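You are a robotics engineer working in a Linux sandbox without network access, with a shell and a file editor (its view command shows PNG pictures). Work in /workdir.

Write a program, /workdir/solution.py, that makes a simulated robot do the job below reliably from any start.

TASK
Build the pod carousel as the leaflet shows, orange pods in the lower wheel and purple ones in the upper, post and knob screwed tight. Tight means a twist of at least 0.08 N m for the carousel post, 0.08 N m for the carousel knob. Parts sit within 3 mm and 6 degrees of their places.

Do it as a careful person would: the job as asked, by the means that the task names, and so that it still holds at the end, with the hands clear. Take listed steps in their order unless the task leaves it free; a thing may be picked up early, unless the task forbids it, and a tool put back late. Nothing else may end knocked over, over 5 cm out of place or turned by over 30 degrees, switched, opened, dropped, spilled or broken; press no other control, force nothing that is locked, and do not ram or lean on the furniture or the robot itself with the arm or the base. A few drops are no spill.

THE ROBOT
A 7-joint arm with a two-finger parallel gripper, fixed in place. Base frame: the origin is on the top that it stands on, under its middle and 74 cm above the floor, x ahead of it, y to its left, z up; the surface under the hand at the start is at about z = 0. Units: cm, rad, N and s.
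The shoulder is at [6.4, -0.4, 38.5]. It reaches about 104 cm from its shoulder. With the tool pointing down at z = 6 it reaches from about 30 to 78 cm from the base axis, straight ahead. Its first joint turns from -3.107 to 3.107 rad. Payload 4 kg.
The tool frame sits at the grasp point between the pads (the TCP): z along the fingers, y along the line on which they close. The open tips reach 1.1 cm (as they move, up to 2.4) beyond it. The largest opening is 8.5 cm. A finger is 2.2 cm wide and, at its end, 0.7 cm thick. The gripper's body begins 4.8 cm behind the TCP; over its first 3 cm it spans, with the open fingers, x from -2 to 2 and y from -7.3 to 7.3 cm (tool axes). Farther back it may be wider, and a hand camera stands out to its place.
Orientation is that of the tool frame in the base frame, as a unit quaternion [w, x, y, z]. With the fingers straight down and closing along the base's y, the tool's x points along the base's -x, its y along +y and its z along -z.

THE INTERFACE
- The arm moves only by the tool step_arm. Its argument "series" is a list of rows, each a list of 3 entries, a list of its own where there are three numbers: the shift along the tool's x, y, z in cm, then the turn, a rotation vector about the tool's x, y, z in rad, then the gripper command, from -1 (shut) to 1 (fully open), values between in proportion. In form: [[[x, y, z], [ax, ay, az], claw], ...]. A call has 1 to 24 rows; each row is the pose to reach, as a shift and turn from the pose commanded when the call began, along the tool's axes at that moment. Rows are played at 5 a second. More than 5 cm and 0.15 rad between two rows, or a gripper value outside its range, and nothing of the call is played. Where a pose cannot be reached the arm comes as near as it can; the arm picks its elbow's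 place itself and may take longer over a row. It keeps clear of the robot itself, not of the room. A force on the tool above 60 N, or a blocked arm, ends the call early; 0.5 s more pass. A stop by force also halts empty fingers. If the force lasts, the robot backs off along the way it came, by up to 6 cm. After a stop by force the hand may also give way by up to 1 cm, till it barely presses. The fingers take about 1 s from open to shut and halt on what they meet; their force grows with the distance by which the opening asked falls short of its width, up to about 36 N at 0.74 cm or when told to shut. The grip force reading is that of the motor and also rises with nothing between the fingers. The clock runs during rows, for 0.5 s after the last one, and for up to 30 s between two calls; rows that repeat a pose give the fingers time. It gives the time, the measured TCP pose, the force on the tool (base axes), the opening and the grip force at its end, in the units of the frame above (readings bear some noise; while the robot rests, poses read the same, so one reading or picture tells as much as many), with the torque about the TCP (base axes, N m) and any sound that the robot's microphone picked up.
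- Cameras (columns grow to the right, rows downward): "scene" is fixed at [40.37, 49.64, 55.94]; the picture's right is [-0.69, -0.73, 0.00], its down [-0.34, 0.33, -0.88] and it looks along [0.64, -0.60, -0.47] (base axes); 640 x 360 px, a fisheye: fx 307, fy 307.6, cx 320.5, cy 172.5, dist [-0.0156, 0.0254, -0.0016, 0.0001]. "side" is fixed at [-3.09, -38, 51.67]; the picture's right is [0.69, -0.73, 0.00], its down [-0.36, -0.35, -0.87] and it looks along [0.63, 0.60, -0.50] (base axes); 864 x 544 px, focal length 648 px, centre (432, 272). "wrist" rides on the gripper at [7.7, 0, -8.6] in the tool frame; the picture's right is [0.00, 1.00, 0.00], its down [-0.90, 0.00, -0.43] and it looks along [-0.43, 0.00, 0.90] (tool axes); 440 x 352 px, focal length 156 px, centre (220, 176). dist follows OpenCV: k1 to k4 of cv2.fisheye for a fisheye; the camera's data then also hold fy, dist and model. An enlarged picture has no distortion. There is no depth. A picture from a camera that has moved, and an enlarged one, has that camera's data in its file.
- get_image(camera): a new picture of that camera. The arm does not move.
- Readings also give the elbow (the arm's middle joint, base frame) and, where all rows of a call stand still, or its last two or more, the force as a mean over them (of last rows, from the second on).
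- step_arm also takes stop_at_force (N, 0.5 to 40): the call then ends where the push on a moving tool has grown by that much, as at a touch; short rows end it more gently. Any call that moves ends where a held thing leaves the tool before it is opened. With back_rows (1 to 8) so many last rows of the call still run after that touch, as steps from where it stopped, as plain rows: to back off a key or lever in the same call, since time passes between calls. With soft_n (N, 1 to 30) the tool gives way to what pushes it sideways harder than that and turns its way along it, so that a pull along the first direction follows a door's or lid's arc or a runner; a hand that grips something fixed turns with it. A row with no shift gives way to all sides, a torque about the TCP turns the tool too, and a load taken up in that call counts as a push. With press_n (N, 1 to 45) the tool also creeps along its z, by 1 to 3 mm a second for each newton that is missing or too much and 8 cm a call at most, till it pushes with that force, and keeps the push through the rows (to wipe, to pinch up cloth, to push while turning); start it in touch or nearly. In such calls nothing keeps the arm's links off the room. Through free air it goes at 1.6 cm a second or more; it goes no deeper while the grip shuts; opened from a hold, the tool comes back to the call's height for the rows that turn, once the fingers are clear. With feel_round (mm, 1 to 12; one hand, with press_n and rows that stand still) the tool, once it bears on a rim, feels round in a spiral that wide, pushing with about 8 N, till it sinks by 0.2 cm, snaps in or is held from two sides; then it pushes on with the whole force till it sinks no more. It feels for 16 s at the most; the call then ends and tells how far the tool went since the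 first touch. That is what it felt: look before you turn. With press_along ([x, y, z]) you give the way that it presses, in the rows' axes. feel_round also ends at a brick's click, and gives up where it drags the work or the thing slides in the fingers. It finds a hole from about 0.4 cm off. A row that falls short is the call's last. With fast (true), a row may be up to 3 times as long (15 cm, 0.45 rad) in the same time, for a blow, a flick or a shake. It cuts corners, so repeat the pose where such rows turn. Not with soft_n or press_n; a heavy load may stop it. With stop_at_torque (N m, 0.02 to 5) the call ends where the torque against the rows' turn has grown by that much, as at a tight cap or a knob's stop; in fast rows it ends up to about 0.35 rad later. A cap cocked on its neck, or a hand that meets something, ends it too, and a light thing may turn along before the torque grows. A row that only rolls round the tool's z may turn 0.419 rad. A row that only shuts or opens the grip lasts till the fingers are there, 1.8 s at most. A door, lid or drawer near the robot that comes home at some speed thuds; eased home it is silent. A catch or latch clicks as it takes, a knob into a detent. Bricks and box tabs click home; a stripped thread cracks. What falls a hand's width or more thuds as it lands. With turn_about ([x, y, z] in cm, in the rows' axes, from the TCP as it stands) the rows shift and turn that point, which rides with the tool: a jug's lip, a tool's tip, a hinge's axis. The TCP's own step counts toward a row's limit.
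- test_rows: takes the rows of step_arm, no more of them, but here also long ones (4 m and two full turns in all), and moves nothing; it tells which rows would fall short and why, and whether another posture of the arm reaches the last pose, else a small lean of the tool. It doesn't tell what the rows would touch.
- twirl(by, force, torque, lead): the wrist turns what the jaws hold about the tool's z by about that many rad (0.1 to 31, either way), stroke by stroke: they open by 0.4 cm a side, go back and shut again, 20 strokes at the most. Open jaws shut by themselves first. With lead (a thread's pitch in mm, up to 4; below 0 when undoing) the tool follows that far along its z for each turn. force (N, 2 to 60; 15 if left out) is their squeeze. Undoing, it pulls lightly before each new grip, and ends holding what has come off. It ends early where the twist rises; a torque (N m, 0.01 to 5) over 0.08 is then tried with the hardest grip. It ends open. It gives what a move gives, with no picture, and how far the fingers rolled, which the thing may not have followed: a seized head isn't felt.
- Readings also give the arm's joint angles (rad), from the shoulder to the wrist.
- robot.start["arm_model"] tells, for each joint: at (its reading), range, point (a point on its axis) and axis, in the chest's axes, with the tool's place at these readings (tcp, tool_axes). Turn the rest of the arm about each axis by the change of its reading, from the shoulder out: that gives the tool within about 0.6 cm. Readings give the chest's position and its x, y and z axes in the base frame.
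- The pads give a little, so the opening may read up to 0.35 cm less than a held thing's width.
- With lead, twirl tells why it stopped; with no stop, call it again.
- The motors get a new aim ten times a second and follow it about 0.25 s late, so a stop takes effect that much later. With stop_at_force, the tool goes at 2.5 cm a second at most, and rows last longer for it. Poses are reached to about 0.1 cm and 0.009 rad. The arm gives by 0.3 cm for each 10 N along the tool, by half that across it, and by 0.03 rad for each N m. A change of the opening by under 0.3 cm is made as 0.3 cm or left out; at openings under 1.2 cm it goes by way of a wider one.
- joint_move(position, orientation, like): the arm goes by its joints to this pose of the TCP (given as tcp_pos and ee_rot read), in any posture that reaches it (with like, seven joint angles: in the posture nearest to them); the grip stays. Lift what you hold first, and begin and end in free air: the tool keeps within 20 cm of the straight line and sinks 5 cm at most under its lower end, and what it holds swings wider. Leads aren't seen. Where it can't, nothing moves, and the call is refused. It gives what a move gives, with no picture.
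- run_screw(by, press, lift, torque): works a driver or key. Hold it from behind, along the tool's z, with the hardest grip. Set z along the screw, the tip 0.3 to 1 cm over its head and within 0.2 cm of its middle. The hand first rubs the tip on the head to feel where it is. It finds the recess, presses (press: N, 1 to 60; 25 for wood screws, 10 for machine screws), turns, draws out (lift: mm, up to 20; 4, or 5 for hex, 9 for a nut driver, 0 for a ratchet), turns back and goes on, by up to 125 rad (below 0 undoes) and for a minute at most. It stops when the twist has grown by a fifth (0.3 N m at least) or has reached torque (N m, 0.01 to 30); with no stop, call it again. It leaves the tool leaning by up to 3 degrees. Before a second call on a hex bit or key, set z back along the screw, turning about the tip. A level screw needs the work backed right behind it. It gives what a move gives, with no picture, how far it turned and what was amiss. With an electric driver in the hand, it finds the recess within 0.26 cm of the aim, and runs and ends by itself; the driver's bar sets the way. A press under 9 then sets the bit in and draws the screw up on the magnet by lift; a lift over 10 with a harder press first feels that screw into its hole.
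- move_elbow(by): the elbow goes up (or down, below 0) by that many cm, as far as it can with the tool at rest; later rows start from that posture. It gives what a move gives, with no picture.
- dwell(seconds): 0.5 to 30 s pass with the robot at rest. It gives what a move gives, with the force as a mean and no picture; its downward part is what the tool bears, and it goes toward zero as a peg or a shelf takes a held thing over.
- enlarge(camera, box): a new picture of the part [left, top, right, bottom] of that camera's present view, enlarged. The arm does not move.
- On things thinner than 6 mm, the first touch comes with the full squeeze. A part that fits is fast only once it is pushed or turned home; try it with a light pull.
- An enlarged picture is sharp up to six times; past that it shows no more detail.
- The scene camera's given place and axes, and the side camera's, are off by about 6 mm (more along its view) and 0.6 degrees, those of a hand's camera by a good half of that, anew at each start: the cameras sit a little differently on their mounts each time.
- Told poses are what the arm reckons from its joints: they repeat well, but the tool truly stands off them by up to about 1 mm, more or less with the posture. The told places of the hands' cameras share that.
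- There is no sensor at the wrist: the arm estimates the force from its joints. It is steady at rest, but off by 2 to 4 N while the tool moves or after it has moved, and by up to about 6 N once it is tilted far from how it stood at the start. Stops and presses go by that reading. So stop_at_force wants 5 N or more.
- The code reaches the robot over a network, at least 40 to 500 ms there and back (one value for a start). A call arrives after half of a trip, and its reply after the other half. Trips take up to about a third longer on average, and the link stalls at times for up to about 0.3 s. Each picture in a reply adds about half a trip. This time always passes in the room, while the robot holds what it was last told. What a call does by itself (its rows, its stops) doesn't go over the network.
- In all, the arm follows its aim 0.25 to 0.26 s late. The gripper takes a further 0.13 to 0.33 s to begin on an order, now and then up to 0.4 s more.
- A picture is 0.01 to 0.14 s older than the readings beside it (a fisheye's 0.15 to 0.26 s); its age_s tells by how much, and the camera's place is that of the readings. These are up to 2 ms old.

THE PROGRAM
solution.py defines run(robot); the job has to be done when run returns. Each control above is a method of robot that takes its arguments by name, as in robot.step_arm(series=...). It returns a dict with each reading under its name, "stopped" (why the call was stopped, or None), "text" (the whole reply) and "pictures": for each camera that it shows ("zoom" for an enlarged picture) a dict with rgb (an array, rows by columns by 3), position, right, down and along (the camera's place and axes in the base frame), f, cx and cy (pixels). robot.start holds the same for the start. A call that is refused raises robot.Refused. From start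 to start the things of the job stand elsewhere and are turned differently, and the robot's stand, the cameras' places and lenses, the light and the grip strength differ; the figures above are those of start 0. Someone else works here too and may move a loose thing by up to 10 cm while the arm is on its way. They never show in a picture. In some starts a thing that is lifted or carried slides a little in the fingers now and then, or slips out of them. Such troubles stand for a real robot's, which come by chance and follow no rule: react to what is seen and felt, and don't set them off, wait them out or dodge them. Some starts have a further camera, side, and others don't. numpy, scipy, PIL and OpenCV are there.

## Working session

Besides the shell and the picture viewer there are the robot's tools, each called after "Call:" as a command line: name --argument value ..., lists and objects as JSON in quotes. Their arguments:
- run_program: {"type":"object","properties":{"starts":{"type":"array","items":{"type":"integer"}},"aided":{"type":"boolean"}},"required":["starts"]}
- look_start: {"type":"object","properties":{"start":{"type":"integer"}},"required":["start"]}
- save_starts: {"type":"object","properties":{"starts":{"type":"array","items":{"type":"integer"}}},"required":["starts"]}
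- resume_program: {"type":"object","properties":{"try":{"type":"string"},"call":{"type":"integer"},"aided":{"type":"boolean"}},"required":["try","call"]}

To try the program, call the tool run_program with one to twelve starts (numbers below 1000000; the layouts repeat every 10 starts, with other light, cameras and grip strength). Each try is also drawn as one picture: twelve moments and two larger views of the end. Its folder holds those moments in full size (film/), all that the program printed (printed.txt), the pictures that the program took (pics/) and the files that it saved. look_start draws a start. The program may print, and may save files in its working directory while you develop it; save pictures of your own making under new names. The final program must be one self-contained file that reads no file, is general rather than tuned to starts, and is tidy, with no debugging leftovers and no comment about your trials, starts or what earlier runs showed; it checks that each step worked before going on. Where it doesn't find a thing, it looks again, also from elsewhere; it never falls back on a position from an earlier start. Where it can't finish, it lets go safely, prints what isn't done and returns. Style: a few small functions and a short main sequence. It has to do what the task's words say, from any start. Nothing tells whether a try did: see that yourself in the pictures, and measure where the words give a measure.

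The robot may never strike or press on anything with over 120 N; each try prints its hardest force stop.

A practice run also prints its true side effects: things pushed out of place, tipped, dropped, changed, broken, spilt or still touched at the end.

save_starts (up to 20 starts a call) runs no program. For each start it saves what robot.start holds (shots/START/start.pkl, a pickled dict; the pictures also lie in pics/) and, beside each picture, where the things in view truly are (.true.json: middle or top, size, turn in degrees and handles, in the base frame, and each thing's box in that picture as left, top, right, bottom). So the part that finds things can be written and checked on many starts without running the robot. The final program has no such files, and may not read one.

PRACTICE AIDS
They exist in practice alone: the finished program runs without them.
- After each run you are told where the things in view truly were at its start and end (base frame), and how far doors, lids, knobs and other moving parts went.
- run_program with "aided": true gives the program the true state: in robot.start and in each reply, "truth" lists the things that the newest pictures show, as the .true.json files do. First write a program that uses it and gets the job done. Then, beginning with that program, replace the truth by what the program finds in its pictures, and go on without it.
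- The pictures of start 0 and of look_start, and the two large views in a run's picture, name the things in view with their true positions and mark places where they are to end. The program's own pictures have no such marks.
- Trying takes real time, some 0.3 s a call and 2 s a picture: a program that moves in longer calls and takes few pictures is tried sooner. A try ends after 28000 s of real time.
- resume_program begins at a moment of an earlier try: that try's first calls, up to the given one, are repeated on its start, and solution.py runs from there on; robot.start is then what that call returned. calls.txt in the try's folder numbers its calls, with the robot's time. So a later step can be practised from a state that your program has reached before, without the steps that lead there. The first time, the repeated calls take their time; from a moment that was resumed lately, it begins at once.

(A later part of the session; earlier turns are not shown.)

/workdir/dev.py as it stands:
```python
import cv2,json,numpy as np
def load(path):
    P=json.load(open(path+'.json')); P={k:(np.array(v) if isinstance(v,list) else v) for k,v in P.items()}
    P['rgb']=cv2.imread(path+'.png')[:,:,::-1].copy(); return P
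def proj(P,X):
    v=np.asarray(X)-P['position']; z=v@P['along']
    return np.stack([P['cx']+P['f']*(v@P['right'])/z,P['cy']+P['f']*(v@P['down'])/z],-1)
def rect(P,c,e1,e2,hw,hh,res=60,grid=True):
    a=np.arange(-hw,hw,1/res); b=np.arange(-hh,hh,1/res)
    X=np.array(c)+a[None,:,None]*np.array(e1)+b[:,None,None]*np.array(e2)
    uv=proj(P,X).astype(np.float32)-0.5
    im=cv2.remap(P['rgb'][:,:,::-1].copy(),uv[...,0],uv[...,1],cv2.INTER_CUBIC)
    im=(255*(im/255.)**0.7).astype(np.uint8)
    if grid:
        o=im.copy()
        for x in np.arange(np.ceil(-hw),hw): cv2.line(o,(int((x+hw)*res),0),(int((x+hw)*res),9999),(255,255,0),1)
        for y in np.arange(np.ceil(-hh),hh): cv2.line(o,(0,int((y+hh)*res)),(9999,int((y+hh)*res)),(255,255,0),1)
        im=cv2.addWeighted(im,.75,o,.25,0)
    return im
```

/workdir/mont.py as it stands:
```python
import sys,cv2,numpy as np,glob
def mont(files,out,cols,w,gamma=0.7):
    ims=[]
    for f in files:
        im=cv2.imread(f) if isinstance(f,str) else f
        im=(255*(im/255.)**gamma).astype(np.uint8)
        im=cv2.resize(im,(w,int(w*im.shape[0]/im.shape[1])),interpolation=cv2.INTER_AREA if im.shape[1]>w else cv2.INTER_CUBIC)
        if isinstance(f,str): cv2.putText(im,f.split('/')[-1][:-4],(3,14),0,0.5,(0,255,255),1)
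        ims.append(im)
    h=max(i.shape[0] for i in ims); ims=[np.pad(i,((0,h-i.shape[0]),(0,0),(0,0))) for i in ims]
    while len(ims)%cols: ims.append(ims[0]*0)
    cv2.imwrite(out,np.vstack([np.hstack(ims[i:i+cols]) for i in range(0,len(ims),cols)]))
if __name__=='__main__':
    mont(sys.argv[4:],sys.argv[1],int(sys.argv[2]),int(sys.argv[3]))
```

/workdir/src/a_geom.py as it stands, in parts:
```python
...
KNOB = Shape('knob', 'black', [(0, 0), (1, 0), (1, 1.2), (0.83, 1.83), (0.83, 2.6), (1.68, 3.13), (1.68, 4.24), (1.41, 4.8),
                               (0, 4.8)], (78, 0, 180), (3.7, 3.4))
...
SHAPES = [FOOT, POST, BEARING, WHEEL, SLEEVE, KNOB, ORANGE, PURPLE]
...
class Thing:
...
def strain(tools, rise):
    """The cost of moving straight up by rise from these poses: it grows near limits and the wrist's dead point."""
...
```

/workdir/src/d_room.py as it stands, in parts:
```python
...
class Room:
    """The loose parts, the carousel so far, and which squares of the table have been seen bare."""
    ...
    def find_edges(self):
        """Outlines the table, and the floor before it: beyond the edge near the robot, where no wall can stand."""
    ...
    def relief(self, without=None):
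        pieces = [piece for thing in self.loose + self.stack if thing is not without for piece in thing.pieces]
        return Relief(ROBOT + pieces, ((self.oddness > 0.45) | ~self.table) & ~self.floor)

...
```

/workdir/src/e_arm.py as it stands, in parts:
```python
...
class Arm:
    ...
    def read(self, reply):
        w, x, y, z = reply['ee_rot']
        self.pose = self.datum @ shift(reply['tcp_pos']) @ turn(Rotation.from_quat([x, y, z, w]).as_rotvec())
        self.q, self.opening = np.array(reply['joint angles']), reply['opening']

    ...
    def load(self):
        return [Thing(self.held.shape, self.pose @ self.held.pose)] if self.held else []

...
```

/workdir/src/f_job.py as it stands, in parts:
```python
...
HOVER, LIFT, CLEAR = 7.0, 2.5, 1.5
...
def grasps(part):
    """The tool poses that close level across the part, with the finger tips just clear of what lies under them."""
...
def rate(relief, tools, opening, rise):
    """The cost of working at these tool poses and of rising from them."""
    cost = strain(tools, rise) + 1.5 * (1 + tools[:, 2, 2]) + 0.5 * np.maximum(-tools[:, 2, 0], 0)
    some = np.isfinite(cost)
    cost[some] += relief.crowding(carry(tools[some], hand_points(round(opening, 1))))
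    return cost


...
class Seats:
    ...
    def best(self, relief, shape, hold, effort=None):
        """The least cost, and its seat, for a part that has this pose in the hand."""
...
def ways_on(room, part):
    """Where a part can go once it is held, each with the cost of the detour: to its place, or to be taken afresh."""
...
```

```bash
cd /workdir; cat src/f_job.py
```

```text
# ---------------------------------------------------------------- getting one's bearings

TILES = [[0, 24, 220, 200], [220, 24, 440, 200]]
CALIBRATION_POSES = [(135, 0, (7.7, 0, 33)), (120, 0, (0, 0, 14)), (70, 0, (7, 9, 15)), (30, 25, (0, 0, 19)),
                     (0, 0, (10, 0, 17)), (-50, 0, (1, 0, 13)), (-90, 0, (7, -9, 15)), (-120, 25, (3, 0, 15))]


def sweep(arm, xy, yaws, frames):
    """Pictures taken while the hand turns round high over a place."""
    out = np.subtract(xy[:2], SHOULDER[:2])
    xy = SHOULDER[:2] + out * np.clip(norm(out), 32, 58) / norm(out)
    views = []
    for yaw in yaws:
        arm.travel(shift([*xy, 38]) @ pointing(heading(out) + yaw * DEG, 0))
        views += [arm.picture(frame) for frame in frames]
    return views


def wood_colour(views, point, share):
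    """The table's colour round a point, taken at this percentile of the pixels there."""
    ground = GROUND[norm(GROUND - point * [1, 1, 0], axis=1) < 30]
    samples = []
    for view in views:
        pixels = view.project(ground)
        column, row = pixels[view.inside(pixels)].astype(int).T
        samples.append(view.image[row, column, 1:][~view.hand_mask()[row, column]])
    return np.percentile(np.vstack(samples), share, axis=0)


def find_foot(arm):
    here = place_of(arm.pose)
    arm.line(lifted(arm.aim, 36))
    for angle, frames in product((0, 25, -25, 50, -50), ([None], TILES)):
        place = carry(turn(Z, angle * DEG), [here])[0]
        views = sweep(arm, place, (-135, -45, 45, 135), frames)
        wood = wood_colour(views, place, 70)
        feet = [foot for view in views for foot in detect(view, wood, view.hand_mask(), [], [(FOOT, 0)])]
        for foot in sorted(feet, key=lambda foot: -foot.match)[:2]:
            sweep(arm, foot.middle, [-144], [])
            view = arm.zoom([foot], 3)
            if settle(view, foot, 1.0) and fit(view, [foot], [0.3, 0.3, 0.8, 0, 0, 0]) > 0.4:
                return foot
    raise GiveUp('the foot was not found')


def calibrate(arm, foot):
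    """Finds the camera's true place on the hand and the table's level, from how the foot looks from several sides."""
    relief, sights = arm.room.relief(), []
    for yaw, lean, aim in CALIBRATION_POSES:
        yaws = heading(foot.middle) + np.add(yaw, (0, 15, -15, 30, -30)) * DEG
        tools = shift(foot.middle) @ pointing(yaws, lean * DEG) @ shift(np.negative(aim))
        safe = [tool for tool in tools[strain(tools, 0) < 9] if not relief.danger(carry(tool, arm.body()))]
        if safe:
            arm.travel(safe[0])
            view, seen = arm.zoom([foot]), Thing(FOOT, foot.pose)
            if fit(view, [seen], [0.5, 0.5, 0.5, 0, 0, 0]) and fit(view, [seen], [0.1, 0.1, 0.2, 0, 0, 0]) > 0.45:
                sights.append((view.told, carry(inv(view.camera), [seen.point(1)])[0]))
    if len(sights) < 5:
        raise Retry('too few views of the foot')

    def misfit(x):
        misses = []
        for told, seen in sights:
            miss, way = carry(inv(told @ shift(x[:3]) @ turn(x[3:6])), [x[6:]])[0] - seen, seen / norm(seen)
            misses.append((miss - 0.75 * way * (miss @ way)) / (0.001 * norm(seen)))
        return np.concatenate([*misses, x[:3] / 0.5, x[3:6] / 0.007, [(x[8] - 1) / 0.15]])

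    x = least_squares(misfit, [0] * 6 + [*foot.point(1)], loss='soft_l1').x
    arm.mount, arm.datum, foot.pose = shift(x[:3]) @ turn(x[3:6]), up(1 - x[8]), shift([*x[6:8], 0])
    arm.pose, arm.aim = arm.datum @ arm.pose, arm.datum @ arm.aim


def survey(arm):
    """Finds the foot, calibrates the camera on it and maps the table."""
    foot = find_foot(arm)
    views = sweep(arm, foot.middle, range(-144, 145, 72), TILES)
    for calibrated in (False, True):
        if calibrated:
            calibrate(arm, foot)
        arm.room = Room([foot], wood_colour(views, foot.middle, 58))
        for view in views:
            view.camera = arm.datum @ view.told @ arm.mount
            arm.room.see(view)
        arm.room.find_edges()


def search(arm, shape):
    """A loose part of this shape; if none is known, looks round the table for one."""
    room, looked = arm.room, []
    while not any(thing.shape is shape for thing in room.loose):
        places = GROUND[(room.clearings() > 4) & (norm(GROUND - room.stack[0].middle, axis=1) < 55)]
        for place in looked:
            places = places[norm(places - place, axis=1) > 17]
        if len(places) < 20:
            room.doubted.clear()
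            raise Retry(f'no {shape.name} was found')
        looked.append(places[norm(places - room.last_seen, axis=1).argmin()])
        if len(looked) > 1:
            room.upset.add(shape)
        if arm.look_at(looked[-1], [], (32, 38)):
            room.see(arm.picture([95, 0, 345, 200]))
            room.see(arm.picture())
    parts = [thing for thing in room.loose if thing.shape is shape]
    if shape in PODS:
        return max(parts, key=lambda thing: norm(thing.middle))
    return max(parts, key=lambda thing: thing.match - 0.002 * norm(thing.middle))


def confirm(arm, part):
    """Looks at the part and its neighbours from where the hand is; returns it as it lies now, if it is there."""
    room = arm.room
    room.see(arm.picture())
    for near in room.like(part)[:1]:
        view, seen = arm.zoom([near], 1.5), Thing(part.shape, near.pose)
        others = [thing for thing in room.loose + room.stack if thing is not near and norm(thing.middle - part.middle) < 20]
        settle(view, seen, 0.3, others)
        if settle(view, seen, 0.08, others) > 0.36 and visible_edges(view, [seen], others)[2] > 0.4:
            near.pose, near.match, near.blur = seen.pose, seen.match, seen.blur
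            return near


def examine(arm, part, eyes):
    """Looks at a doubtful part from two more sides; returns it, or forgets it if it does not show."""
    for _ in range(2):
        if arm.look_at(part.middle, eyes) and (seen := confirm(arm, part)):
            return seen
    for thing in arm.room.like(part):
        arm.room.loose.remove(thing)
        arm.room.doubted.append(thing)


def pods_in(wheel, stack):
    return [thing for thing in stack if thing.shape in PODS and abs(thing.pose[2, 3] - wheel.pose[2, 3]) < 1]


def cups_of(wheel):
    return wheel.pose @ shift(CUPS + 0.35 * Z)


def fit_carousel(view, stack, others):
    """Fits the place of the carousel and the turn of each wheel; returns how well they match."""
    fit(view, stack, [0.3, 0.3, 0, 0, 0, 0.06], others)
    for wheel in (thing for thing in stack if thing.shape is WHEEL):
        tier = [wheel] + pods_in(wheel, stack)
        rest = others + [thing for thing in stack if thing not in tier]
        if visible_edges(view, tier, rest)[2] > 0.3:
            fit(view, tier, [0, 0, 0, 0, 0, 0.06], rest)
    return fit(view, stack, [0.05, 0.05, 0, 0, 0, 0], others)


def carousel_in_place(arm):
    """Whether the carousel, seen from where the hand is, stands as it is believed to."""
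    stack, view = arm.room.stack, arm.zoom(arm.room.stack)
    seen = [Thing(thing.shape, thing.pose) for thing in stack]
    before, after = match(view, stack, arm.load), fit_carousel(view, seen, arm.load)
    moved = max(norm(thing.middle - old.middle) for thing, old in zip(seen, stack))
    return after > 0.33 and (moved < 0.25 or after < before + 0.05)


def locate_carousel(arm, eyes):
    """Goes to look down on the carousel and corrects its place; returns the view."""
    stack = arm.room.stack
    for attempt in range(4):
        if arm.look_at(stack[0].point(12 if len(stack) > 1 else 2), eyes):
            seen = [Thing(thing.shape, thing.pose) for thing in stack]
            if attempt:
                fit(arm.picture(), seen, [0.4 * attempt ** 2, 0.4 * attempt ** 2, 0, 0, 0, 0.3], arm.load)
            view = arm.zoom(seen)
            if fit_carousel(view, seen, arm.load) > 0.36:
                stack[:] = seen
                return view
    raise Retry('the carousel was not seen')


def shows(view, part, stack):
    """How well the view shows a part in its place on the carousel."""
    others = [thing for thing in stack if norm(thing.middle - part.middle) > 0.5 or thing.shape is not part.shape]
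    return fit(view, [Thing(part.shape, part.pose)], [0.08, 0.08, 0, 0, 0, 0], others)


def inspect(arm):
    """Looks whether the last parts are on the carousel, from up to three sides, and strikes out those that are not."""
    room, eyes = arm.room, []
    wheels = [k for k, thing in enumerate(room.stack) if thing.shape is WHEEL]
    doubtful = {len(room.stack) - 1, *range(wheels[-1] + 1 if wheels else 99, len(room.stack))} - {0}
    for _ in range(3):
        view = locate_carousel(arm, eyes)
        doubtful = {k for k in doubtful if shows(view, room.stack[k], room.stack) < 0.38}
        if not doubtful:
            return
    for k in sorted(doubtful, reverse=True):
        room.upset.add(room.stack[k].shape)
        room.last_seen = room.stack.pop(k).middle * [1, 1, 0]
    raise Retry('a part is missing from the carousel')


# ---------------------------------------------------------------- planning holds and places

SPINS = np.arange(0, 360, 15) * DEG
HOVER, LIFT, CLEAR = 7.0, 2.5, 1.5
POST_TOP = 14.95


def grasps(part):
    """The tool poses that close level across the part, with the finger tips just clear of what lies under them."""
    axis, (height, width) = part.pose[:3, 2], part.shape.grip
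    if abs(axis[2]) < 0.7:
        yaws, height = heading(axis) + np.array([0, np.pi]), min(height, 6)
    else:
        yaws = heading(part.pose[:3, 0]) + np.arange(45, 405, 90) * DEG if part.shape is WHEEL else SPINS
        height = height if axis[2] > 0 else min(height, 1.5)
    yaw, lean = box(yaws, np.arange(-60, 71, 10) * DEG).T
    tools = shift(part.point(height)) @ pointing(yaw, lean) @ up(1.1 - tip(width))
    lowest = carry(tools, box((-1.1, 1.1), [0], [tip(width)]))[..., 2].min(1)
    return up(np.maximum(0, (1.05 if part.shape is WHEEL else 0.2) - lowest)) @ tools


def rate(relief, tools, opening, rise):
    """The cost of working at these tool poses and of rising from them."""
    cost = strain(tools, rise) + 1.5 * (1 + tools[:, 2, 2]) + 0.5 * np.maximum(-tools[:, 2, 0], 0)
    some = np.isfinite(cost)
    cost[some] += relief.crowding(carry(tools[some], hand_points(round(opening, 1))))
    return cost


@dataclass
class Seats:
    """Poses at which a part may be put down, their costs, and the length of the straight way down to them."""
    poses: np.ndarray
    costs: np.ndarray
    run_in: float
    screwed: bool = False

    def best(self, relief, shape, hold, effort=None):
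        """The least cost, and its seat, for a part that has this pose in the hand."""
        if self.screwed and (hold[2, 2] > -np.cos(2 * DEG) or norm(hold[:2, 3]) > 0.25):
            return np.inf, None
        tools = self.poses @ inv(hold)
        cost = self.costs + rate(relief, tools, shape.grip[1] + 0.8, max(self.run_in + CLEAR, 5))
        if effort:
            cost += effort(up(self.run_in + CLEAR) @ tools)
        return cost.min(), self.poses[cost.argmin()]


def carousel_seats(stack, shape):
    """Where the next part goes."""
    wheels = [thing for thing in stack if thing.shape is WHEEL]
    if shape in PODS:
        pods = pods_in(wheels[-1], stack)
        cups = [cup for cup in cups_of(wheels[-1]) if all(norm(place_of(cup - pod.pose)) > 3 for pod in pods)]
        poses = np.concatenate([cup @ turn(Z, SPINS) for cup in cups])
        return Seats(poses, np.zeros(len(poses)), 1.3)
    spins = heading(wheels[0].pose[:3, 0]) + SPINS[::6] if shape is WHEEL and wheels else SPINS
    level = sum({FOOT: 1.85, POST: 1.4}.get(thing.shape, thing.shape.height) for thing in stack if thing.shape not in PODS)
    level, top = {POST: (level, FOOT.height), KNOB: (POST_TOP - 1, POST_TOP)}.get(shape, (level, POST_TOP))
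    return Seats(shift(place_of(stack[0].pose)) @ up(level) @ turn(Z, spins), 0 * spins, top - level, shape in THREADS)


def table_seats(room, part, tilt):
    """Bare places, handy for the arm, where the part can be put down to be taken again."""
    spare = room.clearings() - (7 if tilt % 180 and part.shape is POST else part.shape.radius)
    cost = (0.015 * norm(GROUND - part.middle, axis=1) + 0.3 * np.maximum(7 - spare, 0) + 99 * (spare < 1.5)
            + 0.15 * np.maximum(abs(norm(GROUND - SHOULDER * X, axis=1) - 46) - 12, 0))
    poses, costs = [], []
    for _ in range(6):
        k = cost.argmin()
        spins = heading(GROUND[k]) + np.array([90, 120, -90, -120]) * DEG if tilt % 180 else SPINS[::2]
        poses += [resting(part.shape, tilt, spin, GROUND[k]).pose for spin in spins]
        costs += [cost[k]] * len(spins)
        cost[norm(GROUND - GROUND[k], axis=1) < 10] = 99
    return Seats(np.array(poses), np.array(costs), 1.0)


def ways_on(room, part):
    """Where a part can go once it is held, each with the cost of the detour: to its place, or to be taken afresh."""
    yield 0, carousel_seats(room.stack, part.shape)
    yield 8, table_seats(room, part, 0)
    for tilt in part.shape.rests:
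        if tilt % 180:
            yield 18, table_seats(room, part, tilt)


def plan_grasp(arm, part, limit):
    """The tool pose and opening with which to take the part, if possible so that it can go straight to its place."""
    room, shape, tools = arm.room, part.shape, grasps(part)
    relief, cleared = room.relief(), room.relief(part)
    openings = shape.grip[1] + np.array([1.6, 0.9])
    costs = np.array([rate(relief, tools, opening, HOVER) for opening in openings]) + [[0], [0.7]]
    costs = np.where(costs < limit, costs + arm.effort(up(HOVER) @ tools), np.inf)
    total = np.full(costs.shape, np.inf)
    for detour, seats in ways_on(room, part):
        known = {}
        for k in np.flatnonzero(costs.min(0) + detour < total.min()):
            hold = inv(tools[k]) @ part.pose
            key = tuple(hold[:3, 2].round(2) + 0)
            if key not in known:
                known[key] = seats.best(cleared, shape, hold)[0]
            total[:, k] = np.minimum(total[:, k], costs[:, k] + detour + known[key])
        if total.min() < costs.min() + detour + 8:
            break
    width, k = np.unravel_index(total.argmin(), total.shape)
    return (tools[k], openings[width]) if np.isfinite(total.min()) else (None, None)


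# ---------------------------------------------------------------- handling

THREADS = {POST: (1.25, 17), KNOB: (1.0, 25)}   # the pitch in mm, and the least turn that brings the part home
TIGHT = 0.15
NUDGES = np.array([(0, 0), (0, 0), (1, 0), (-1, 0), (0, 1), (0, -1), (2, 0), (-2, 0)]) @ [0.17 * X, 0.17 * Y]


def approach(arm, shape):
    """Brings the hand over a part of this shape; returns the part, just seen, and the tool pose and opening to take it."""
    part, seen, eyes = None, None, []
    for _ in range(8):
        part = part or search(arm, shape)
        arm.room.last_seen = part.middle
        tool, opening = plan_grasp(arm, part, 6 * 2 ** len(eyes))
        if opening and seen and close(arm.aim, up(HOVER) @ tool):
            return part, tool, opening
        if opening:
            arm.travel(up(HOVER) @ tool)
        seen = opening and confirm(arm, part)
        part = seen or examine(arm, part, eyes)
    raise Retry(f'found no hold on the {shape.name}')


def take(arm, shape):
    """Lifts a part of this shape off the table."""
    part, tool, opening = approach(arm, shape)
    arm.grip(opening)
    arm.line(up(HOVER - 3) @ tool, force=7)
    if arm.line(tool, force=7):
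        arm.grip(shape.grip[1] - 0.3 if shape in PODS else 0)
    if not -0.45 < arm.opening - shape.grip[1] < 0.25 or shape in PODS and arm.opening < shape.grip[1] - 0.18:
        arm.grip(opening)
        arm.line(up(HOVER) @ tool)
        raise Retry(f'the {shape.name} was not where it had been seen')
    arm.room.loose.remove(part)
    off_centre = (inv(arm.pose) @ tool)[1, 3]
    arm.held = Thing(shape, shift(-off_centre * Y) @ inv(arm.pose) @ part.pose)
    arm.line(up(LIFT) @ tool)


def check_hold(arm):
    """Looks whether the part has slid in the fingers and, if so, measures how it sits now."""
    shape, believed, view = arm.held.shape, arm.load[0], arm.zoom(arm.load, 1.8)
    axis, pivot, spin = arm.held.pose[:3, 2], arm.pose @ up(tip(arm.opening) - 1.1), 0.015 * (shape is WHEEL)
    axes = arm.pose @ turn(Y, np.arctan2(axis[0], axis[2]))
    best = still = fit(view, [Thing(shape, believed.pose)], [0.03, 0.03, 0.03, 0, 0.003, spin], axes=axes)
    for pitch, (x, z) in product((0, 0.2, -0.2), ((0, 0), (0, 0.7), (0.6, 0), (-0.6, 0))):
        seen = Thing(shape, pivot @ shift([x, 0, z]) @ turn(Y, pitch) @ inv(pivot) @ believed.pose)
        fit(view, [seen], [0.2, 0.04, 0.2, 0, 0.05, 2 * spin], axes=axes)
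        score = fit(view, [seen], [0.06, 0.02, 0.06, 0, 0.02, spin], axes=axes) - 0.04 * norm(seen.middle - believed.middle)
        if score > max(best, still + 0.08):
            best, arm.held.pose = score, inv(arm.pose) @ seen.pose


def bring(arm, seats):
    """Carries the held part over the best of the seats; returns that, and whether the part was there already."""
    cost, seat = seats.best(arm.room.relief(), arm.held.shape, arm.held.pose, arm.effort)
    if not np.isfinite(cost):
        raise Retry(f'no way to put the {arm.held.shape.name} down')
    goal = up(seats.run_in + CLEAR) @ seat @ inv(arm.held.pose)
    there = close(arm.aim, goal)
    arm.carry_to(goal)
    return seat, there


def lower(arm, seat, gap, force):
    """Lowers the held part until it is gap over its seat or touches; returns the height that is left."""
    tool = seat @ inv(arm.held.pose)
    if arm.load[0].pose[2, 3] < seat[2, 3] + 1 or arm.line(up(0.7) @ tool, force, 0.3):
        arm.line(up(gap) @ tool, 6, 0.15)
    return arm.load[0].pose[2, 3] - seat[2, 3]


def release(arm, rise):
    shape, arm.held = arm.held.shape, None
    arm.grip(shape.grip[1] + 0.8)
    arm.line(up(rise) @ arm.aim)


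def set_aside(arm, seats):
    """Puts the held part down on the table."""
    for attempt in range(4):
        seat, there = bring(arm, seats)
        if attempt and there:
            break
        check_hold(arm)
    part = Thing(arm.held.shape, seat, 0.5)
    lower(arm, seat, -1.0, 7)
    release(arm, HOVER)
    arm.room.upset.add(part.shape)
    arm.room.loose.append(part)


def insert(arm, seats, seat, nudge):
    """Lowers the held part into its seat, aiming off by a nudge; if it does not go in, lifts it out again."""
    shape, above = arm.held.shape, arm.aim
    aimed = shift(turn(Z, heading(np.cross(Z, above[:3, 1])))[:3, :3] @ nudge) @ seat
    arm.line(up(seats.run_in + 0.4) @ aimed @ inv(arm.held.pose))
    gap, force, enough = (0.1, 7, 0.5) if shape in PODS else (0.1, 7, 0.8) if seats.screwed else (-0.3, 12, 0.35)
    left = lower(arm, aimed, gap, force)
    if enough < left < seats.run_in - 1.15:
        left = lower(arm, aimed, gap, force)
    if left > enough:
        arm.line(up(seats.run_in + CLEAR - left) @ arm.aim)
    return left <= enough


def screw(arm):
    """Turns the held part down its thread until it is tight."""
    shape, arm.held = arm.held.shape, None
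    (pitch, least), rolled = THREADS[shape], 0
    for _ in range(7):
        reply = arm.robot.twirl(by=31, force=20, torque=TIGHT, lead=pitch)
        arm.finish(reply, arm.aim)
        rolled += reply['fingers rolled']
        tight = 'rose to the torque' in reply['text']
        if tight and (rolled > least or reply['fingers rolled'] < 0.5):
            break
    arm.aim = arm.pose
    arm.grip(shape.grip[1] + 1.6)
    arm.line(up(HOVER) @ arm.aim)
    if not (tight and rolled > least):
        raise GiveUp(f'the {shape.name} could not be screwed tight')


def mount(arm):
    """Puts the held part in its place on the carousel."""
    shape, stack, nudges, checked = arm.held.shape, arm.room.stack, iter(NUDGES), False
    for _ in range(2 * len(NUDGES)):
        seats = carousel_seats(stack, shape)
        seat, there = bring(arm, seats)
        if checked and there and insert(arm, seats, seat, next(nudges, NUDGES[0])):
            break
        check_hold(arm)
        if not carousel_in_place(arm):
            locate_carousel(arm, [])
        checked = True
    else:
        raise Retry(f'the {shape.name} did not go into place')
    if seats.screwed:
        screw(arm)
    else:
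        release(arm, max(seats.run_in + CLEAR, 5))
    stack.append(Thing(shape, seat))


def advance(arm, shape):
    """Fetches a part and mounts it or, where the hold does not suit that, puts it down to be taken afresh."""
    if not arm.held:
        take(arm, shape)
    relief, hold = arm.room.relief(), arm.held.pose
    detour, seats = min(ways_on(arm.room, arm.load[0]), key=lambda way: way[0] + way[1].best(relief, shape, hold)[0])
    if detour:
        set_aside(arm, seats)
    else:
        mount(arm)
        inspect(arm)


# ---------------------------------------------------------------- the job

ORDER = [FOOT, POST, BEARING, WHEEL] + 4 * [ORANGE] + [SLEEVE, WHEEL] + 4 * [PURPLE] + [KNOB]


def still_to_do(stack):
    shapes = ORDER.copy()
    for thing in stack:
        shapes.remove(thing.shape)
    return shapes


def build(arm):
    tries = Counter()
    while shapes := still_to_do(arm.room.stack):
        tries[len(shapes)] += 1
        if tries[len(shapes)] > 12:
            raise GiveUp(f'the {shapes[0].name} could not be mounted')
        try:
            advance(arm, shapes[0]) if arm.room.stack else survey(arm)
        except Retry as trouble:
            print('Trying again:', trouble)


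def run(robot):
    arm = Arm(robot, Room([], None))
    try:
        build(arm)
    except GiveUp as trouble:
        print('Not finished:', trouble)
```

View /workdir/start0/pics/000_side.png

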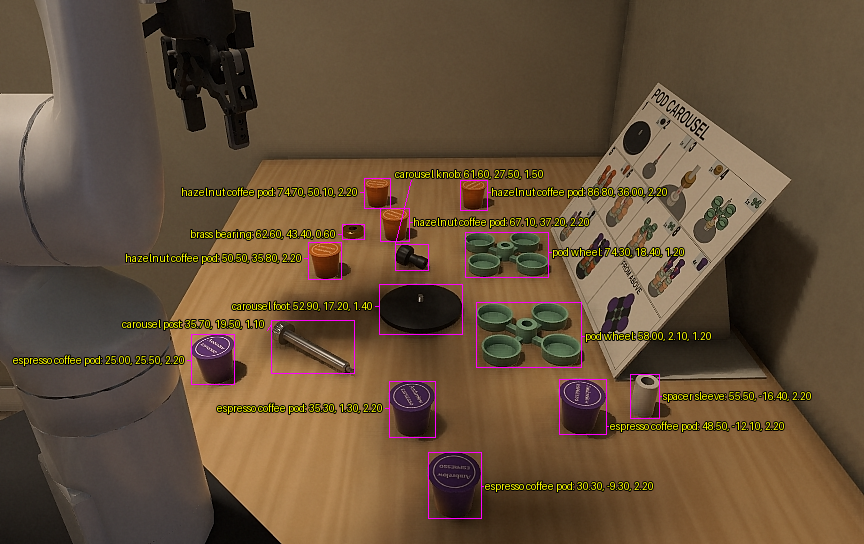

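```bash
cd /workdir; cat dv.py v.py st.py sl.py ds.py; cat tmp/t11.py; cat tmp/t17.py; ls runs; ls runs/010_start31; grep -a twirl runs/010_start31/trace.txt | cut -c1-700; grep -a -n -i "twirl" runs/010_start31/calls.txt | cut -c1-400
```

```text
import glob,pickle,sys,time,os
exec(''.join(open(f).read() for f in sorted(glob.glob('/workdir/src/[a-y]_*.py'))))
from mont import mont
np.set_printoptions(precision=3,suppress=True,linewidth=170)
def mkview(e,mount=np.eye(4)):
    T=shift(e['p']); T[:3,:3]=e['R']; v=View(e['pic'],T,e['opening'],mount); v.rgb=e['pic']['rgb']; v.truth=e['truth']; v.tag=e['tag']; return v
def overlay(v,things,others=(),k=2,crop=False,col=(0,0,255)):
    im=cv2.resize(v.rgb[:,:,::-1],None,fx=k,fy=k,interpolation=cv2.INTER_CUBIC); U=[]
    for t in things:
        P,n,_=visible_edges(v,[t],[o for o in list(things)+list(others) if o is not t]); u=(v.project(P)+.5)*k-.5; U.append(u)
        for x in u: cv2.circle(im,tuple((x*16).astype(int)),14,col,-1,cv2.LINE_AA,4)
    if crop:
        U=np.vstack(U); c=(U.max(0)+U.min(0))/2; h=int((U.max(0)-U.min(0)).max()/2+15); im=cv2.getRectSubPix(im,(2*h,2*h),tuple(c))
    return im
NAMES={'carousel foot':FOOT,'carousel post':POST,'brass bearing':BEARING,'pod wheel':WHEEL,'spacer sleeve':SLEEVE,'carousel knob':KNOB,'hazelnut coffee pod':ORANGE,'espresso coffee pod':PURPLE}
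def logs(s): return pickle.load(open(f'/workdir/runs/008_start{s}/log.pkl','rb'))
STARTS=(21,22,24,25,26,27,29)
"""v.py RUN cols w pic pic...  -> tmp/a.png, pictures with the last/best fit drawn"""
exec(open('/workdir/dv.py').read())
BY={s.name:s for s in SHAPES}
import json
def load(run):
    d=glob.glob(f'/workdir/runs/{run}*')[0]; R=pickle.load(open(d+'/views.pkl','rb'))
    F=sorted([f for f in glob.glob(d+'/pics/*.png') if not os.path.basename(f).startswith('000')],key=lambda f:int(os.path.basename(f).split('_')[0]))
    F=[f for f in F if 'wrist' in f or 'zoom' in f]
    for r,f in zip(R,F[len(F)-len(R):]): r['file']=f
    return {r['pic']:r for r in R}
def view_of(r):
    P=json.load(open(r['file'][:-4]+'.json')); P['rgb']=cv2.imread(r['file'])[:,:,::-1].copy()
    v=View(P,r['tool'],r['opening']); v.told=r['told']; v.camera=r['camera']; v.rgb=P['rgb']; v.truth=r['truth']; return v
def things(L): return [Thing(BY[n],p) for n,p in L]
if __name__=='__main__':
    R=load(sys.argv[1]); ims=[]
    for a in sys.argv[4:]:
        r=R[int(a.rstrip('nb'))]; v=view_of(r); T=[]; m=0
        if r['fits'] and not a.endswith('n'):
            m,L,_=max(r['fits'],key=lambda f:f[0]) if a.endswith('b') else r['fits'][-1]; T=things(L)
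        im=overlay(v,T,k=2); cv2.putText(im,f'{a} m{m:.2f}',(5,40),0,1.4,(0,255,255),3); ims.append(im)
    mont(ims,'/workdir/tmp/a.png',int(sys.argv[2]),int(sys.argv[3]))
import sys,re,glob
for run in sys.argv[2:]:
  for d in sorted(glob.glob(f'/workdir/runs/{run}*')):
    print('##',d.split('/')[-1])
    for l in open(d+'/trace.txt'):
        if re.search(sys.argv[1],l):
            l=re.sub(r'<[^>]*>|None| +(?= )',' ',l.rstrip()); l=re.sub(r' +',' ',l).replace('[ ','[').replace(' ]',']')
            print(l[:190])
"""true slides in the hand, per hold"""
exec(open('/workdir/v.py').read().split("if __name__")[0])
for run in sys.argv[1:]:
  for d in sorted(glob.glob(f'runs/{run}*')):
    R=pickle.load(open(d+'/views.pkl','rb')); ref=None; out=[]
    for r in R:
        if not r['load']: ref=None; continue
        n,p=r['load'][0]; th=Thing(BY[n],p); c=[t for t in r['truth'] if NAMES.get(t['name']) is th.shape]
        if not c: continue
        t=min(c,key=lambda t:norm(th.middle-t['centre'])); loc=carry(inv(r['tool']),[t['centre']])[0]
        if ref is None: ref=(loc,r['tool'][:3,:3].T@p[:3,2],r['pic']); last=loc; continue
        tilt=np.degrees(np.arccos((r['tool'][:3,:3]@ref[1])[2].clip(-1,1)))
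        if (norm(loc-ref[0])>0.17 or abs(tilt-t.get('tilt',0))>2) and (norm(loc-last)>.12): out.append('%s pic%d>%d d%s tilt %.0f/%d'%(n,ref[2],r['pic'],(loc-ref[0]).round(2),tilt,t.get('tilt',0)))
        last=loc
    print(d[5:],'; '.join(out))
"""dataset helpers: tagged views from traces"""
exec(open('/workdir/v.py').read().split("if __name__")[0])
import re
def tagged(runs,tag):
    for run in runs:
        for d in sorted(glob.glob(f'/workdir/runs/{run}*')):
            if not os.path.exists(d+'/views.pkl'): continue
            R=load(d.split('/')[-1])
            for l in open(d+'/trace.txt'):
                m=re.search(r'= (%s) .*?pic(\d+)'%tag,l)
                if m and int(m[2]) in R: r=R[int(m[2])]; r['run']=d.split('/')[-1]; r['tag']=m[1]; yield r
def true_of(r,th):
    c=[t for t in r['truth'] if NAMES.get(t['name']) is th.shape]
    return min(c,key=lambda t:norm(th.middle-t['centre'])) if c else None
exec(open('dv.py').read())
RM=pickle.load(open('tmp/rooms.pkl','rb')); BY={s.name:s for s in SHAPES}
for s in map(int,sys.argv[1:]):
    th=[Thing(BY[n],p,m) for n,p,m in RM[s][0]]; r=Room(th[:1],None); r.loose=th[1:]; r.oddness=RM[s][1]; r.find_edges()
    arm=Arm.__new__(Arm); arm.room=r; arm.held=None; arm.q=joints(shift(th[0].point(25))@pointing(0,0)); t0=time.time(); out=[]
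    for sh in ORDER[1:]:
        for n in range(4):
            part=search(arm,sh); tool,op=plan_grasp(arm,part,999)
            if op is None: out.append(f'{sh.name[:4]} NOGRASP'); r.loose.remove(part); r.stack.append(Thing(sh,carousel_seats(r.stack,sh).poses[0])); break
            c0=rate(r.relief(),tool[None],op,HOVER)[0]; r.loose.remove(part); hold=inv(tool)@part.pose; rel=r.relief()
            d,seats=min(ways_on(r,part),key=lambda w:w[0]+w[1].best(rel,sh,hold)[0]); c,seat=seats.best(rel,sh,hold)
            out.append('%s%s r%d l%d %.1f/%.1f'%(sh.name[:2],'*'*(d//8),norm(part.middle),np.degrees(np.arctan2(tool[2,0],-tool[2,2])).round(),c0,c))
            (r.loose if d else r.stack).append(Thing(sh,seat,.5))
            if not d: break
    print(s,round(time.time()-t0),'|'.join(out))
exec(open('dv.py').read())
RM=pickle.load(open('tmp/rooms.pkl','rb')); BY={s.name:s for s in SHAPES}
th=[Thing(BY[n],p,m) for n,p,m in RM[29][0]]; r=Room(th[:1],None); r.loose=[t for t in th if t.shape is KNOB]; r.oddness=RM[29][1]; r.find_edges()
k=r.loose[0]; print(k.middle,k.pose[:3,2]); T=grasps(k); rel=r.relief()
for t,s,c in zip(T,strain(T,HOVER),rel.crowding(carry(T,hand_points(5.0)))): print(round(np.degrees(np.arctan2(t[2,0],-t[2,2]))),joints(t).round(1),s.round(1),c.round(1))
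import pickle; print([j['range'] for j in pickle.load(open('shots/0/start.pkl','rb'))['arm_model']['joints']])
002_start0
003_start0
004_start0
005_start0
006_start0
007_start0
008_start20
008_start21
008_start22
008_start23
008_start24
008_start25
008_start26
008_start27
008_start28
008_start29
009_start21
010_start24
010_start31
calls.txt
film
film.png
pics
printed.txt
solution.py
state_10_call301.bin
state_11_call329.bin
state_12_call353.bin
state_13_call373.bin
state_14_call398.bin
state_1_call64.bin
state_2_call112.bin
state_3_call144.bin
state_4_call171.bin
state_5_call193.bin
state_6_call214.bin
state_7_call235.bin
state_8_call256.bin
state_9_call277.bin
trace.txt
views.pkl
107 259    . twirl by=31 force=20 torque=0.15 lead=1.25 p [51.44 11.54 12.45] F [ 0.2 -0.3  0. ] o 2.21 g 0.1 
108 312    . twirl by=31 force=20 torque=0.15 lead=1.25 p [51.39 11.69 12.36] F [-0.6  0.2 -0.7] o 2.21 g 0.0 the twist at the wrist rose to the torque asked for
437 897    . twirl by=31 force=20 torque=0.15 lead=1.0 p [51.44 11.62 19.25] F [-0.5  1.1 -0.3] o 4.88 g 0.0 
438 959    . twirl by=31 force=20 torque=0.15 lead=1.0 p [51.39 11.7  19.21] F [-0.5  0.6 -0.3] o 4.88 g 0.2 
439 1028    . twirl by=31 force=20 torque=0.15 lead=1.0 p [51.37 11.66 19.17] F [-0.4  0.5 -1.3] o 4.92 g 0.1 the twist at the wrist rose to the torque asked for
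107:107 259.3 s twirl
108:108 311.7 s twirl
437:437 896.6 s twirl
438:438 959.4 s twirl
439:439 1027.5 s twirl
```

```bash
cd /workdir; grep -a -h -i -B1 -A3 "rolled" runs/00[3-7]*/printed.txt | cut -c1-900 | head -40; grep -n -i "rolled" runs/00[3-7]*/solution.py lib0.py dev.py | head; cat runs/010_start31/printed.txt | head -20
```

```text
    [('carousel post', [51.9, 17.1, 8.9], 101.0, 0)]
twirl | time: 166.0 | tcp_pos: [51.95, 17.13, 12.26] | force: [-0.3, -0.5, -0.2] | torque: [0.12, -0.11, 0.01] | opening: 2.21 | finger_force: 0.1 | j: [0.859, 0.922, 0.822, 1.738, -0.86, 0.862, -2.81] | fingers rolled: 16.057 | strokes: 6
    [('carousel foot', [51.9, 17.1, 1.4], -140.0, 0), ('carousel post', [51.9, 17.1, 8.5], -100.0, 0), ('carousel knob', [61.6, 27.5, 1.5], -74.0, 78), ('carousel leaflet', [79.6, -3.2, 13.3], -135.0, 0)]
twirl | time: 221.5 | tcp_pos: [51.97, 17.2, 12.05] | force: [-0.6, 1.3, -1.2] | torque: [-0.16, -0.14, -0.1] | opening: 2.21 | finger_force: 0.1 | j: [0.71, 0.852, 0.562, 1.709, -0.6, 0.763, -1.864] | fingers rolled: 8.954 | strokes: 5 | stopped: the twist at the wrist rose to the torque asked for
    [('carousel foot', [51.8, 17.0, 1.4], -142.0, 0), ('carousel post', [51.8, 17.0, 8.4], 101.0, 0), ('carousel knob', [61.6, 27.5, 1.5], -74.0, 78), ('carousel leaflet', [79.6, -3.2, 13.3], -135.0, 0)]
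twirl | time: 234.2 | tcp_pos: [51.99, 17.22, 12.05] | force: [0.2, 0.3, 0.5] | torque: [0.0, 0.02, -0.05] | opening: 2.21 | finger_force: 0.1 | j: [0.716, 0.855, 0.574, 1.705, -0.613, 0.771, -1.904] | fingers rolled: 0.035 | strokes: 2 | stopped: the twist at the wrist rose to the torque asked for
    [('carousel foot', [51.8, 17.0, 1.4], -143.0, 0), ('carousel post', [51.8, 17.0, 8.4], 100.0, 0), ('carousel knob', [61.6, 27.5, 1.5], -74.0, 78), ('carousel leaflet', [79.6, -3.2, 13.3], -135.0, 0)]
 | time: 240.9 | tcp_pos: [55.02, -0.01, 26.02] | force: [0.3, 0.2, -0.9] | torque: [0.0, 0.02, -0.01] | opening: 4.01 | finger_force: 0.1 | j: [0.002, 0.567, 0.005, 1.576, -0.002, 1.0, -0.988]
 | time: 246.4 | tcp_pos: [54.94, -0.02, 18.02] | force: [-0.5, -1.4, -1.5] | torque: [0.3, -0.01, -0.06] | opening: 4.01 | finger_force: 0.1 | j: [-0.267, 0.733, -0.421, 1.656, 0.377, 0.831, 0.262]
calls 445 pics 128 time 1032.8 cpu 40
```

```bash
cd /workdir; export OMP_NUM_THREADS=1; python tmp/t17.py | head -40
```

```text
[27.014 -9.89   1.512] [-0.716  0.667  0.208]
-60 [ 1.6  1.9  0.   2.6 -1.1 -0.8  1.4] inf inf
-50 [ 1.3  1.9  0.   2.7 -0.8 -1.2  1.3] inf inf
-40 [ 0.8  2.   0.   2.9 -0.7 -1.7  1.5] inf inf
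-30 [ 0.2  1.9  0.   3.  -0.5 -2.   2. ] inf inf
-20 [-0.1  1.5  0.   2.9 -0.2 -1.5  2.6] inf inf
-10 [-0.3  1.1  0.   2.8 -0.1 -0.9  2.8] inf 0.5
0 [-0.4  1.   0.   2.6  0.  -0.4  2.8] inf 0.5
10 [-0.5  0.9  0.   2.4  1.2 -0.   1.7] inf 0.5
20 [-0.5  0.9  0.   2.2 -0.2  0.3 -3.1] inf 0.5
30 [-0.6  1.   0.   2.1 -0.2  0.6  3.1] inf 0.5
40 [-0.6  1.1  0.   1.9 -0.1  0.8  3.1] inf 0.5
50 [-0.6  1.2  0.   1.7 -0.1  1.1  3.1] inf 1.7
60 [-0.6  1.3  0.   1.5 -0.1  1.3  3.1] inf 5.2
70 [-0.6  1.5  0.   1.4 -0.1  1.5  3.1] inf inf
-60 [-0.6  1.3  0.   1.5 -0.1  1.3 -0. ] 0.0 inf
-50 [-0.6  1.2  0.   1.7 -0.1  1.1 -0. ] 0.0 1.4
-40 [-0.6  1.1  0.   1.9 -0.1  0.8 -0. ] 0.0 1.4
-30 [-0.6  1.   0.   2.1 -0.2  0.6 -0. ] 0.0 0.5
-20 [-0.5  0.9  0.   2.2 -0.2  0.3  0. ] 1.0 0.5
-10 [-0.5  0.9  0.   2.4  1.2 -0.  -1.5] inf 0.5
0 [-0.4  1.   0.   2.6 -0.  -0.4 -0.3] inf 0.5
10 [-0.3  1.1  0.   2.8 -0.1 -0.9 -0.4] inf 0.5
20 [-0.1  1.5  0.   2.9 -0.2 -1.5 -0.6] inf inf
30 [ 0.2  1.9  0.   3.  -0.5 -2.  -1.1] inf inf
40 [ 0.8  2.   0.   2.9 -0.7 -1.7 -1.7] inf inf
50 [ 1.3  1.9  0.   2.7 -0.8 -1.2 -1.9] inf inf
60 [ 1.6  1.9  0.   2.6 -1.1 -0.8 -1.7] inf inf
70 [1.7 1.9 0.  2.4 1.6 0.6 1.8] inf infTraceback (most recent call last):
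  File "/workdir/tmp/t17.py", line 6, in <module>
    import pickle; print([j['range'] for j in pickle.load(open('shots/0/start.pkl','rb'))['arm_model']['joints']])
                                              ~~~~~~~~~~~~~~~~~~~~~~~~~~~~~~~~~~~~~~~~~~~~~~~~~~~~~~~~^^^^^^^^^^
KeyError: 'joints'
```

```bash
cd /workdir; export OMP_NUM_THREADS=1; grep -n "def rep\|def show\|def p(" -A8 lib0.py | head -40; cat > tmp/t18.py <<'E'
exec(open('dv.py').read())
RM=pickle.load(open('tmp/rooms.pkl','rb')); BY={s.name:s for s in SHAPES}
th=[Thing(BY[n],p,m) for n,p,m in RM[29][0]]; r=Room(th[:1],None); r.loose=[t for t in th if t.shape is KNOB]; r.oddness=RM[29][1]; r.find_edges()
k=r.loose[0]; T=grasps(k); rel=r.relief(); cl=r.relief(k)
c=rate(rel,T,5.0,HOVER)
for d,seats in ways_on(r,k):
    print(d,len(seats.poses),seats.costs.round(1)[::4])
    for t,ci in zip(T,c):
        if np.isfinite(ci):
            hold=inv(t)@k.pose; tools=seats.poses@inv(hold)
            print('  ',round(np.degrees(np.arctan2(t[2,0],-t[2,2]))),ci.round(1),seats.best(cl,KNOB,hold)[0], np.isfinite(strain(tools,5)).sum())
E
python tmp/t18.py; python tmp/t11.py 29
```

```text
0 24 [0. 0. 0. 0. 0. 0.]
   -50 2.3 inf 0
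   -40 2.0 inf 2
   -30 1.0 inf 9
   -20 1.7 inf 10
8 72 [0.3 0.3 0.3 0.3 0.3 0.3 0.3 0.3 0.3 0.3 0.3 0.3 0.4 0.4 0.4 0.4 0.4 0.4]
   -50 2.3 inf 0
   -40 2.0 inf 3
   -30 1.0 inf 17
   -20 1.7 inf 25
18 24 [0.3 0.3 0.3 0.3 0.4 0.4]
   -50 2.3 1.184081680785385 24
   -40 2.0 0.9375679776802314 24
   -30 1.0 0.7162026835629403 24
   -20 1.7 0.5856453410636784 24
29 2 po** r24 l-30 1.4/2.0|po* r44 l-30 1.0/1.0|po r54 l0 0.5/0.6|be r27 l-40 1.2/0.7|wh r62 l-40 1.2/1.2|or r45 l10 0.5/0.0|or r38 l-30 1.2/0.5|or r22 l-40 1.2/1.2|or r16 l-40 1.5/1.2|sl r52 l-30 1.0/1.0|wh r40 l-20 0.8/0.8|pu r78 l40 10.5/0.4|pu r74 l10 0.5/0.0|pu r61 l10 0.5/0.0|pu r52 l-10 0.6/0.1|knob NOGRASP
```

```bash
cd /workdir; export OMP_NUM_THREADS=1; cat > tmp/t18.py <<'E'
exec(open('dv.py').read())
RM=pickle.load(open('tmp/rooms.pkl','rb')); BY={s.name:s for s in SHAPES}
for n,p,m in RM[29][0]: print(n,Thing(BY[n],p).middle,p[:3,2],round(m,2))
E
python tmp/t18.py; sed -i 's/if op is None: out.append/if op is None: print(part.middle,[ (t.shape.name,t.middle) for t in r.loose]); print(rate(r.relief(),grasps(part),5.0,HOVER)); out.append/' tmp/t11.py; python tmp/t11.py 29; grep -n "rolled\|def " runs/007_start0/solution.py | head -30
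```

```text
foot [42.4 -6.9  1.4] [0. 0. 1.] 0.0
wheel [61.853 -7.817  1.2  ] [-0.  0.  1.] 0.52
purple pod [ 44.885 -27.209   2.21 ] [0. 0. 1.] 0.51
purple pod [ 51.73  -32.971   2.21 ] [0. 0. 1.] 0.55
purple pod [ 64.674 -36.172   2.21 ] [ 0. -0.  1.] 0.55
sleeve [ 49.808 -16.21    2.2  ] [0. 0. 1.] 0.63
wheel [37.091 15.557  1.2  ] [0. 0. 1.] 0.46
orange pod [16.687  1.564  2.21 ] [0. 0. 1.] 0.55
orange pod [20.06   9.401  2.21 ] [ 0. -0.  1.] 0.57
bearing [16.719 21.741  0.6  ] [0. 0. 1.] 0.62
orange pod [28.826 35.2    2.21 ] [0. 0. 1.] 0.6
knob [27.014 -9.89   1.512] [-0.716  0.667  0.208] 0.62
post [24.616  0.121  1.117] [-0.749  0.659 -0.07 ] 0.5
purple pod [78.874 -2.517  2.21 ] [0. 0. 1.] 0.61
orange pod [ 34.499 -17.65    2.21 ] [0. 0. 1.] 0.54
[27.014 -9.89   1.512] [('knob', array([27.014, -9.89 ,  1.512]))]
[inf inf inf inf inf inf inf inf inf inf inf inf inf inf inf inf inf inf inf inf inf inf inf inf inf inf inf inf]
29 3 po** r24 l-30 1.4/2.0|po* r44 l-30 1.0/1.0|po r54 l0 0.5/0.6|be r27 l-40 1.2/0.7|wh r62 l-40 1.2/1.2|or r45 l10 0.5/0.0|or r38 l-30 1.2/0.5|or r22 l-40 1.2/1.2|or r16 l-40 1.5/1.2|sl r52 l-30 1.0/1.0|wh r40 l-20 0.8/0.8|pu r78 l40 10.5/0.4|pu r74 l10 0.5/0.0|pu r61 l10 0.5/0.0|pu r52 l-10 0.6/0.1|knob NOGRASP
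3:def R_of(q): return Rot.from_quat([q[1],q[2],q[3],q[0]]).as_matrix()
4:def q_of(R):
6:def down(yaw, lean=0.0):
9:def save(name,pic):
13:    def __init__(s,robot):
15:    def take(s,r):
19:    def move(s,p,R=None,grip=None,step=4.5,**kw):
30:    def jm(s,p,R,like=None):
33:    def zoom(s,X,half,cam='wrist'):
42:def truth(r,name): return [t for t in r['truth'] if name in t['name']]
43:def tip(w): return 1.1+np.sqrt(5.75**2-(3.7-(8.5-w)/2)**2)-4.4
44:def claw(w): return float(np.clip(w/8.5*2-1,-1,1))
45:def brief(r,tag=''):
47:def tb(r,name): 
49:def setgrip(a,w,n=1):
51:def ik(p,R):
59:def brief(r,tag=''):
61:def run(robot):
63:    def z(n=1,**kw): return a.take(robot.step_arm(series=[[[0,0,0],[0,0,0],a.grip]]*n,**kw))
66:    def e(tag): print(tag,np.round(a.p-p,2),np.round(Rot.from_matrix(a.R@R.T).as_rotvec(),3),a.last['time'])
75:    def turn(by,n,**kw):
```

```bash
cd /workdir; sed -n 45,50p runs/007_start0/solution.py; sed -n 59,60p runs/007_start0/solution.py; python - <<'E'
import pickle
s=pickle.load(open('shots/0/start.pkl','rb')); print(list(s.keys())); m=s['arm_model']; print(m if len(str(m))<2500 else str(m)[:2500])
E
```

```text
def brief(r,tag=''):
    print(tag,'|',' | '.join(l for l in r['text'].split('\n') if not l.startswith(('chest','elbow'))))
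def tb(r,name): 
    print('   ',[(t['name'],t['centre'],t['yaw'],t['tilt']) for t in truth(r,name)])
def setgrip(a,w,n=1):
    a.grip=claw(w); return a.take(a.r.step_arm(series=[[[0,0,0],[0,0,0],a.grip]]*n))
def brief(r,tag=''):
    print(tag,'|',' | '.join(l.replace('contact_','').replace('joint angles','j') for l in r['text'].split('\n') if not l.startswith(('chest','elbow','ee_rot','joints allow','mean force'))))
['stopped', 'text', 'time', 'tcp_pos', 'ee_rot', 'contact_force', 'torque', 'opening', 'finger_force', 'joint angles', 'elbow', 'chest position', 'chest axes', 'pictures', 'arm_model']
{'at': [0.72798, 0.30857, -0.13299, 1.8792, 0.05201, 0.95452, 2.25915], 'range': [[-3.05433, 3.05433], [-2.19911, 2.19911], [-3.05433, 3.05433], [0.03491, 2.53073], [-3.05433, 3.05433], [-2.04204, 2.04204], [-3.05433, 3.05433]], 'point': [[6.0, 0.0, -12.83], [6.36, -0.4, 0.0], [11.55, 3.38, 20.05], [15.84, 8.05, 40.12], [26.17, 21.63, 28.14], [31.66, 28.33, 22.03], [31.7, 28.35, 5.29]], 'axis': [[0.0, 0.0, 1.0], [-0.6654, 0.7465, 0.0], [-0.2268, -0.2021, -0.9527], [-0.7539, 0.6558, 0.0403], [-0.5187, -0.6317, 0.5761], [-0.7738, 0.6334, -0.0022], [-0.0032, -0.0004, 1.0]], 'slides': [False, False, False, False, False, False, False], 'tcp': [31.74, 28.36, -8.92], 'tool_axes': [[-1.0, -0.0023, -0.0032], [-0.0023, 1.0, 0.0004], [0.0032, 0.0004, -1.0]]}
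```

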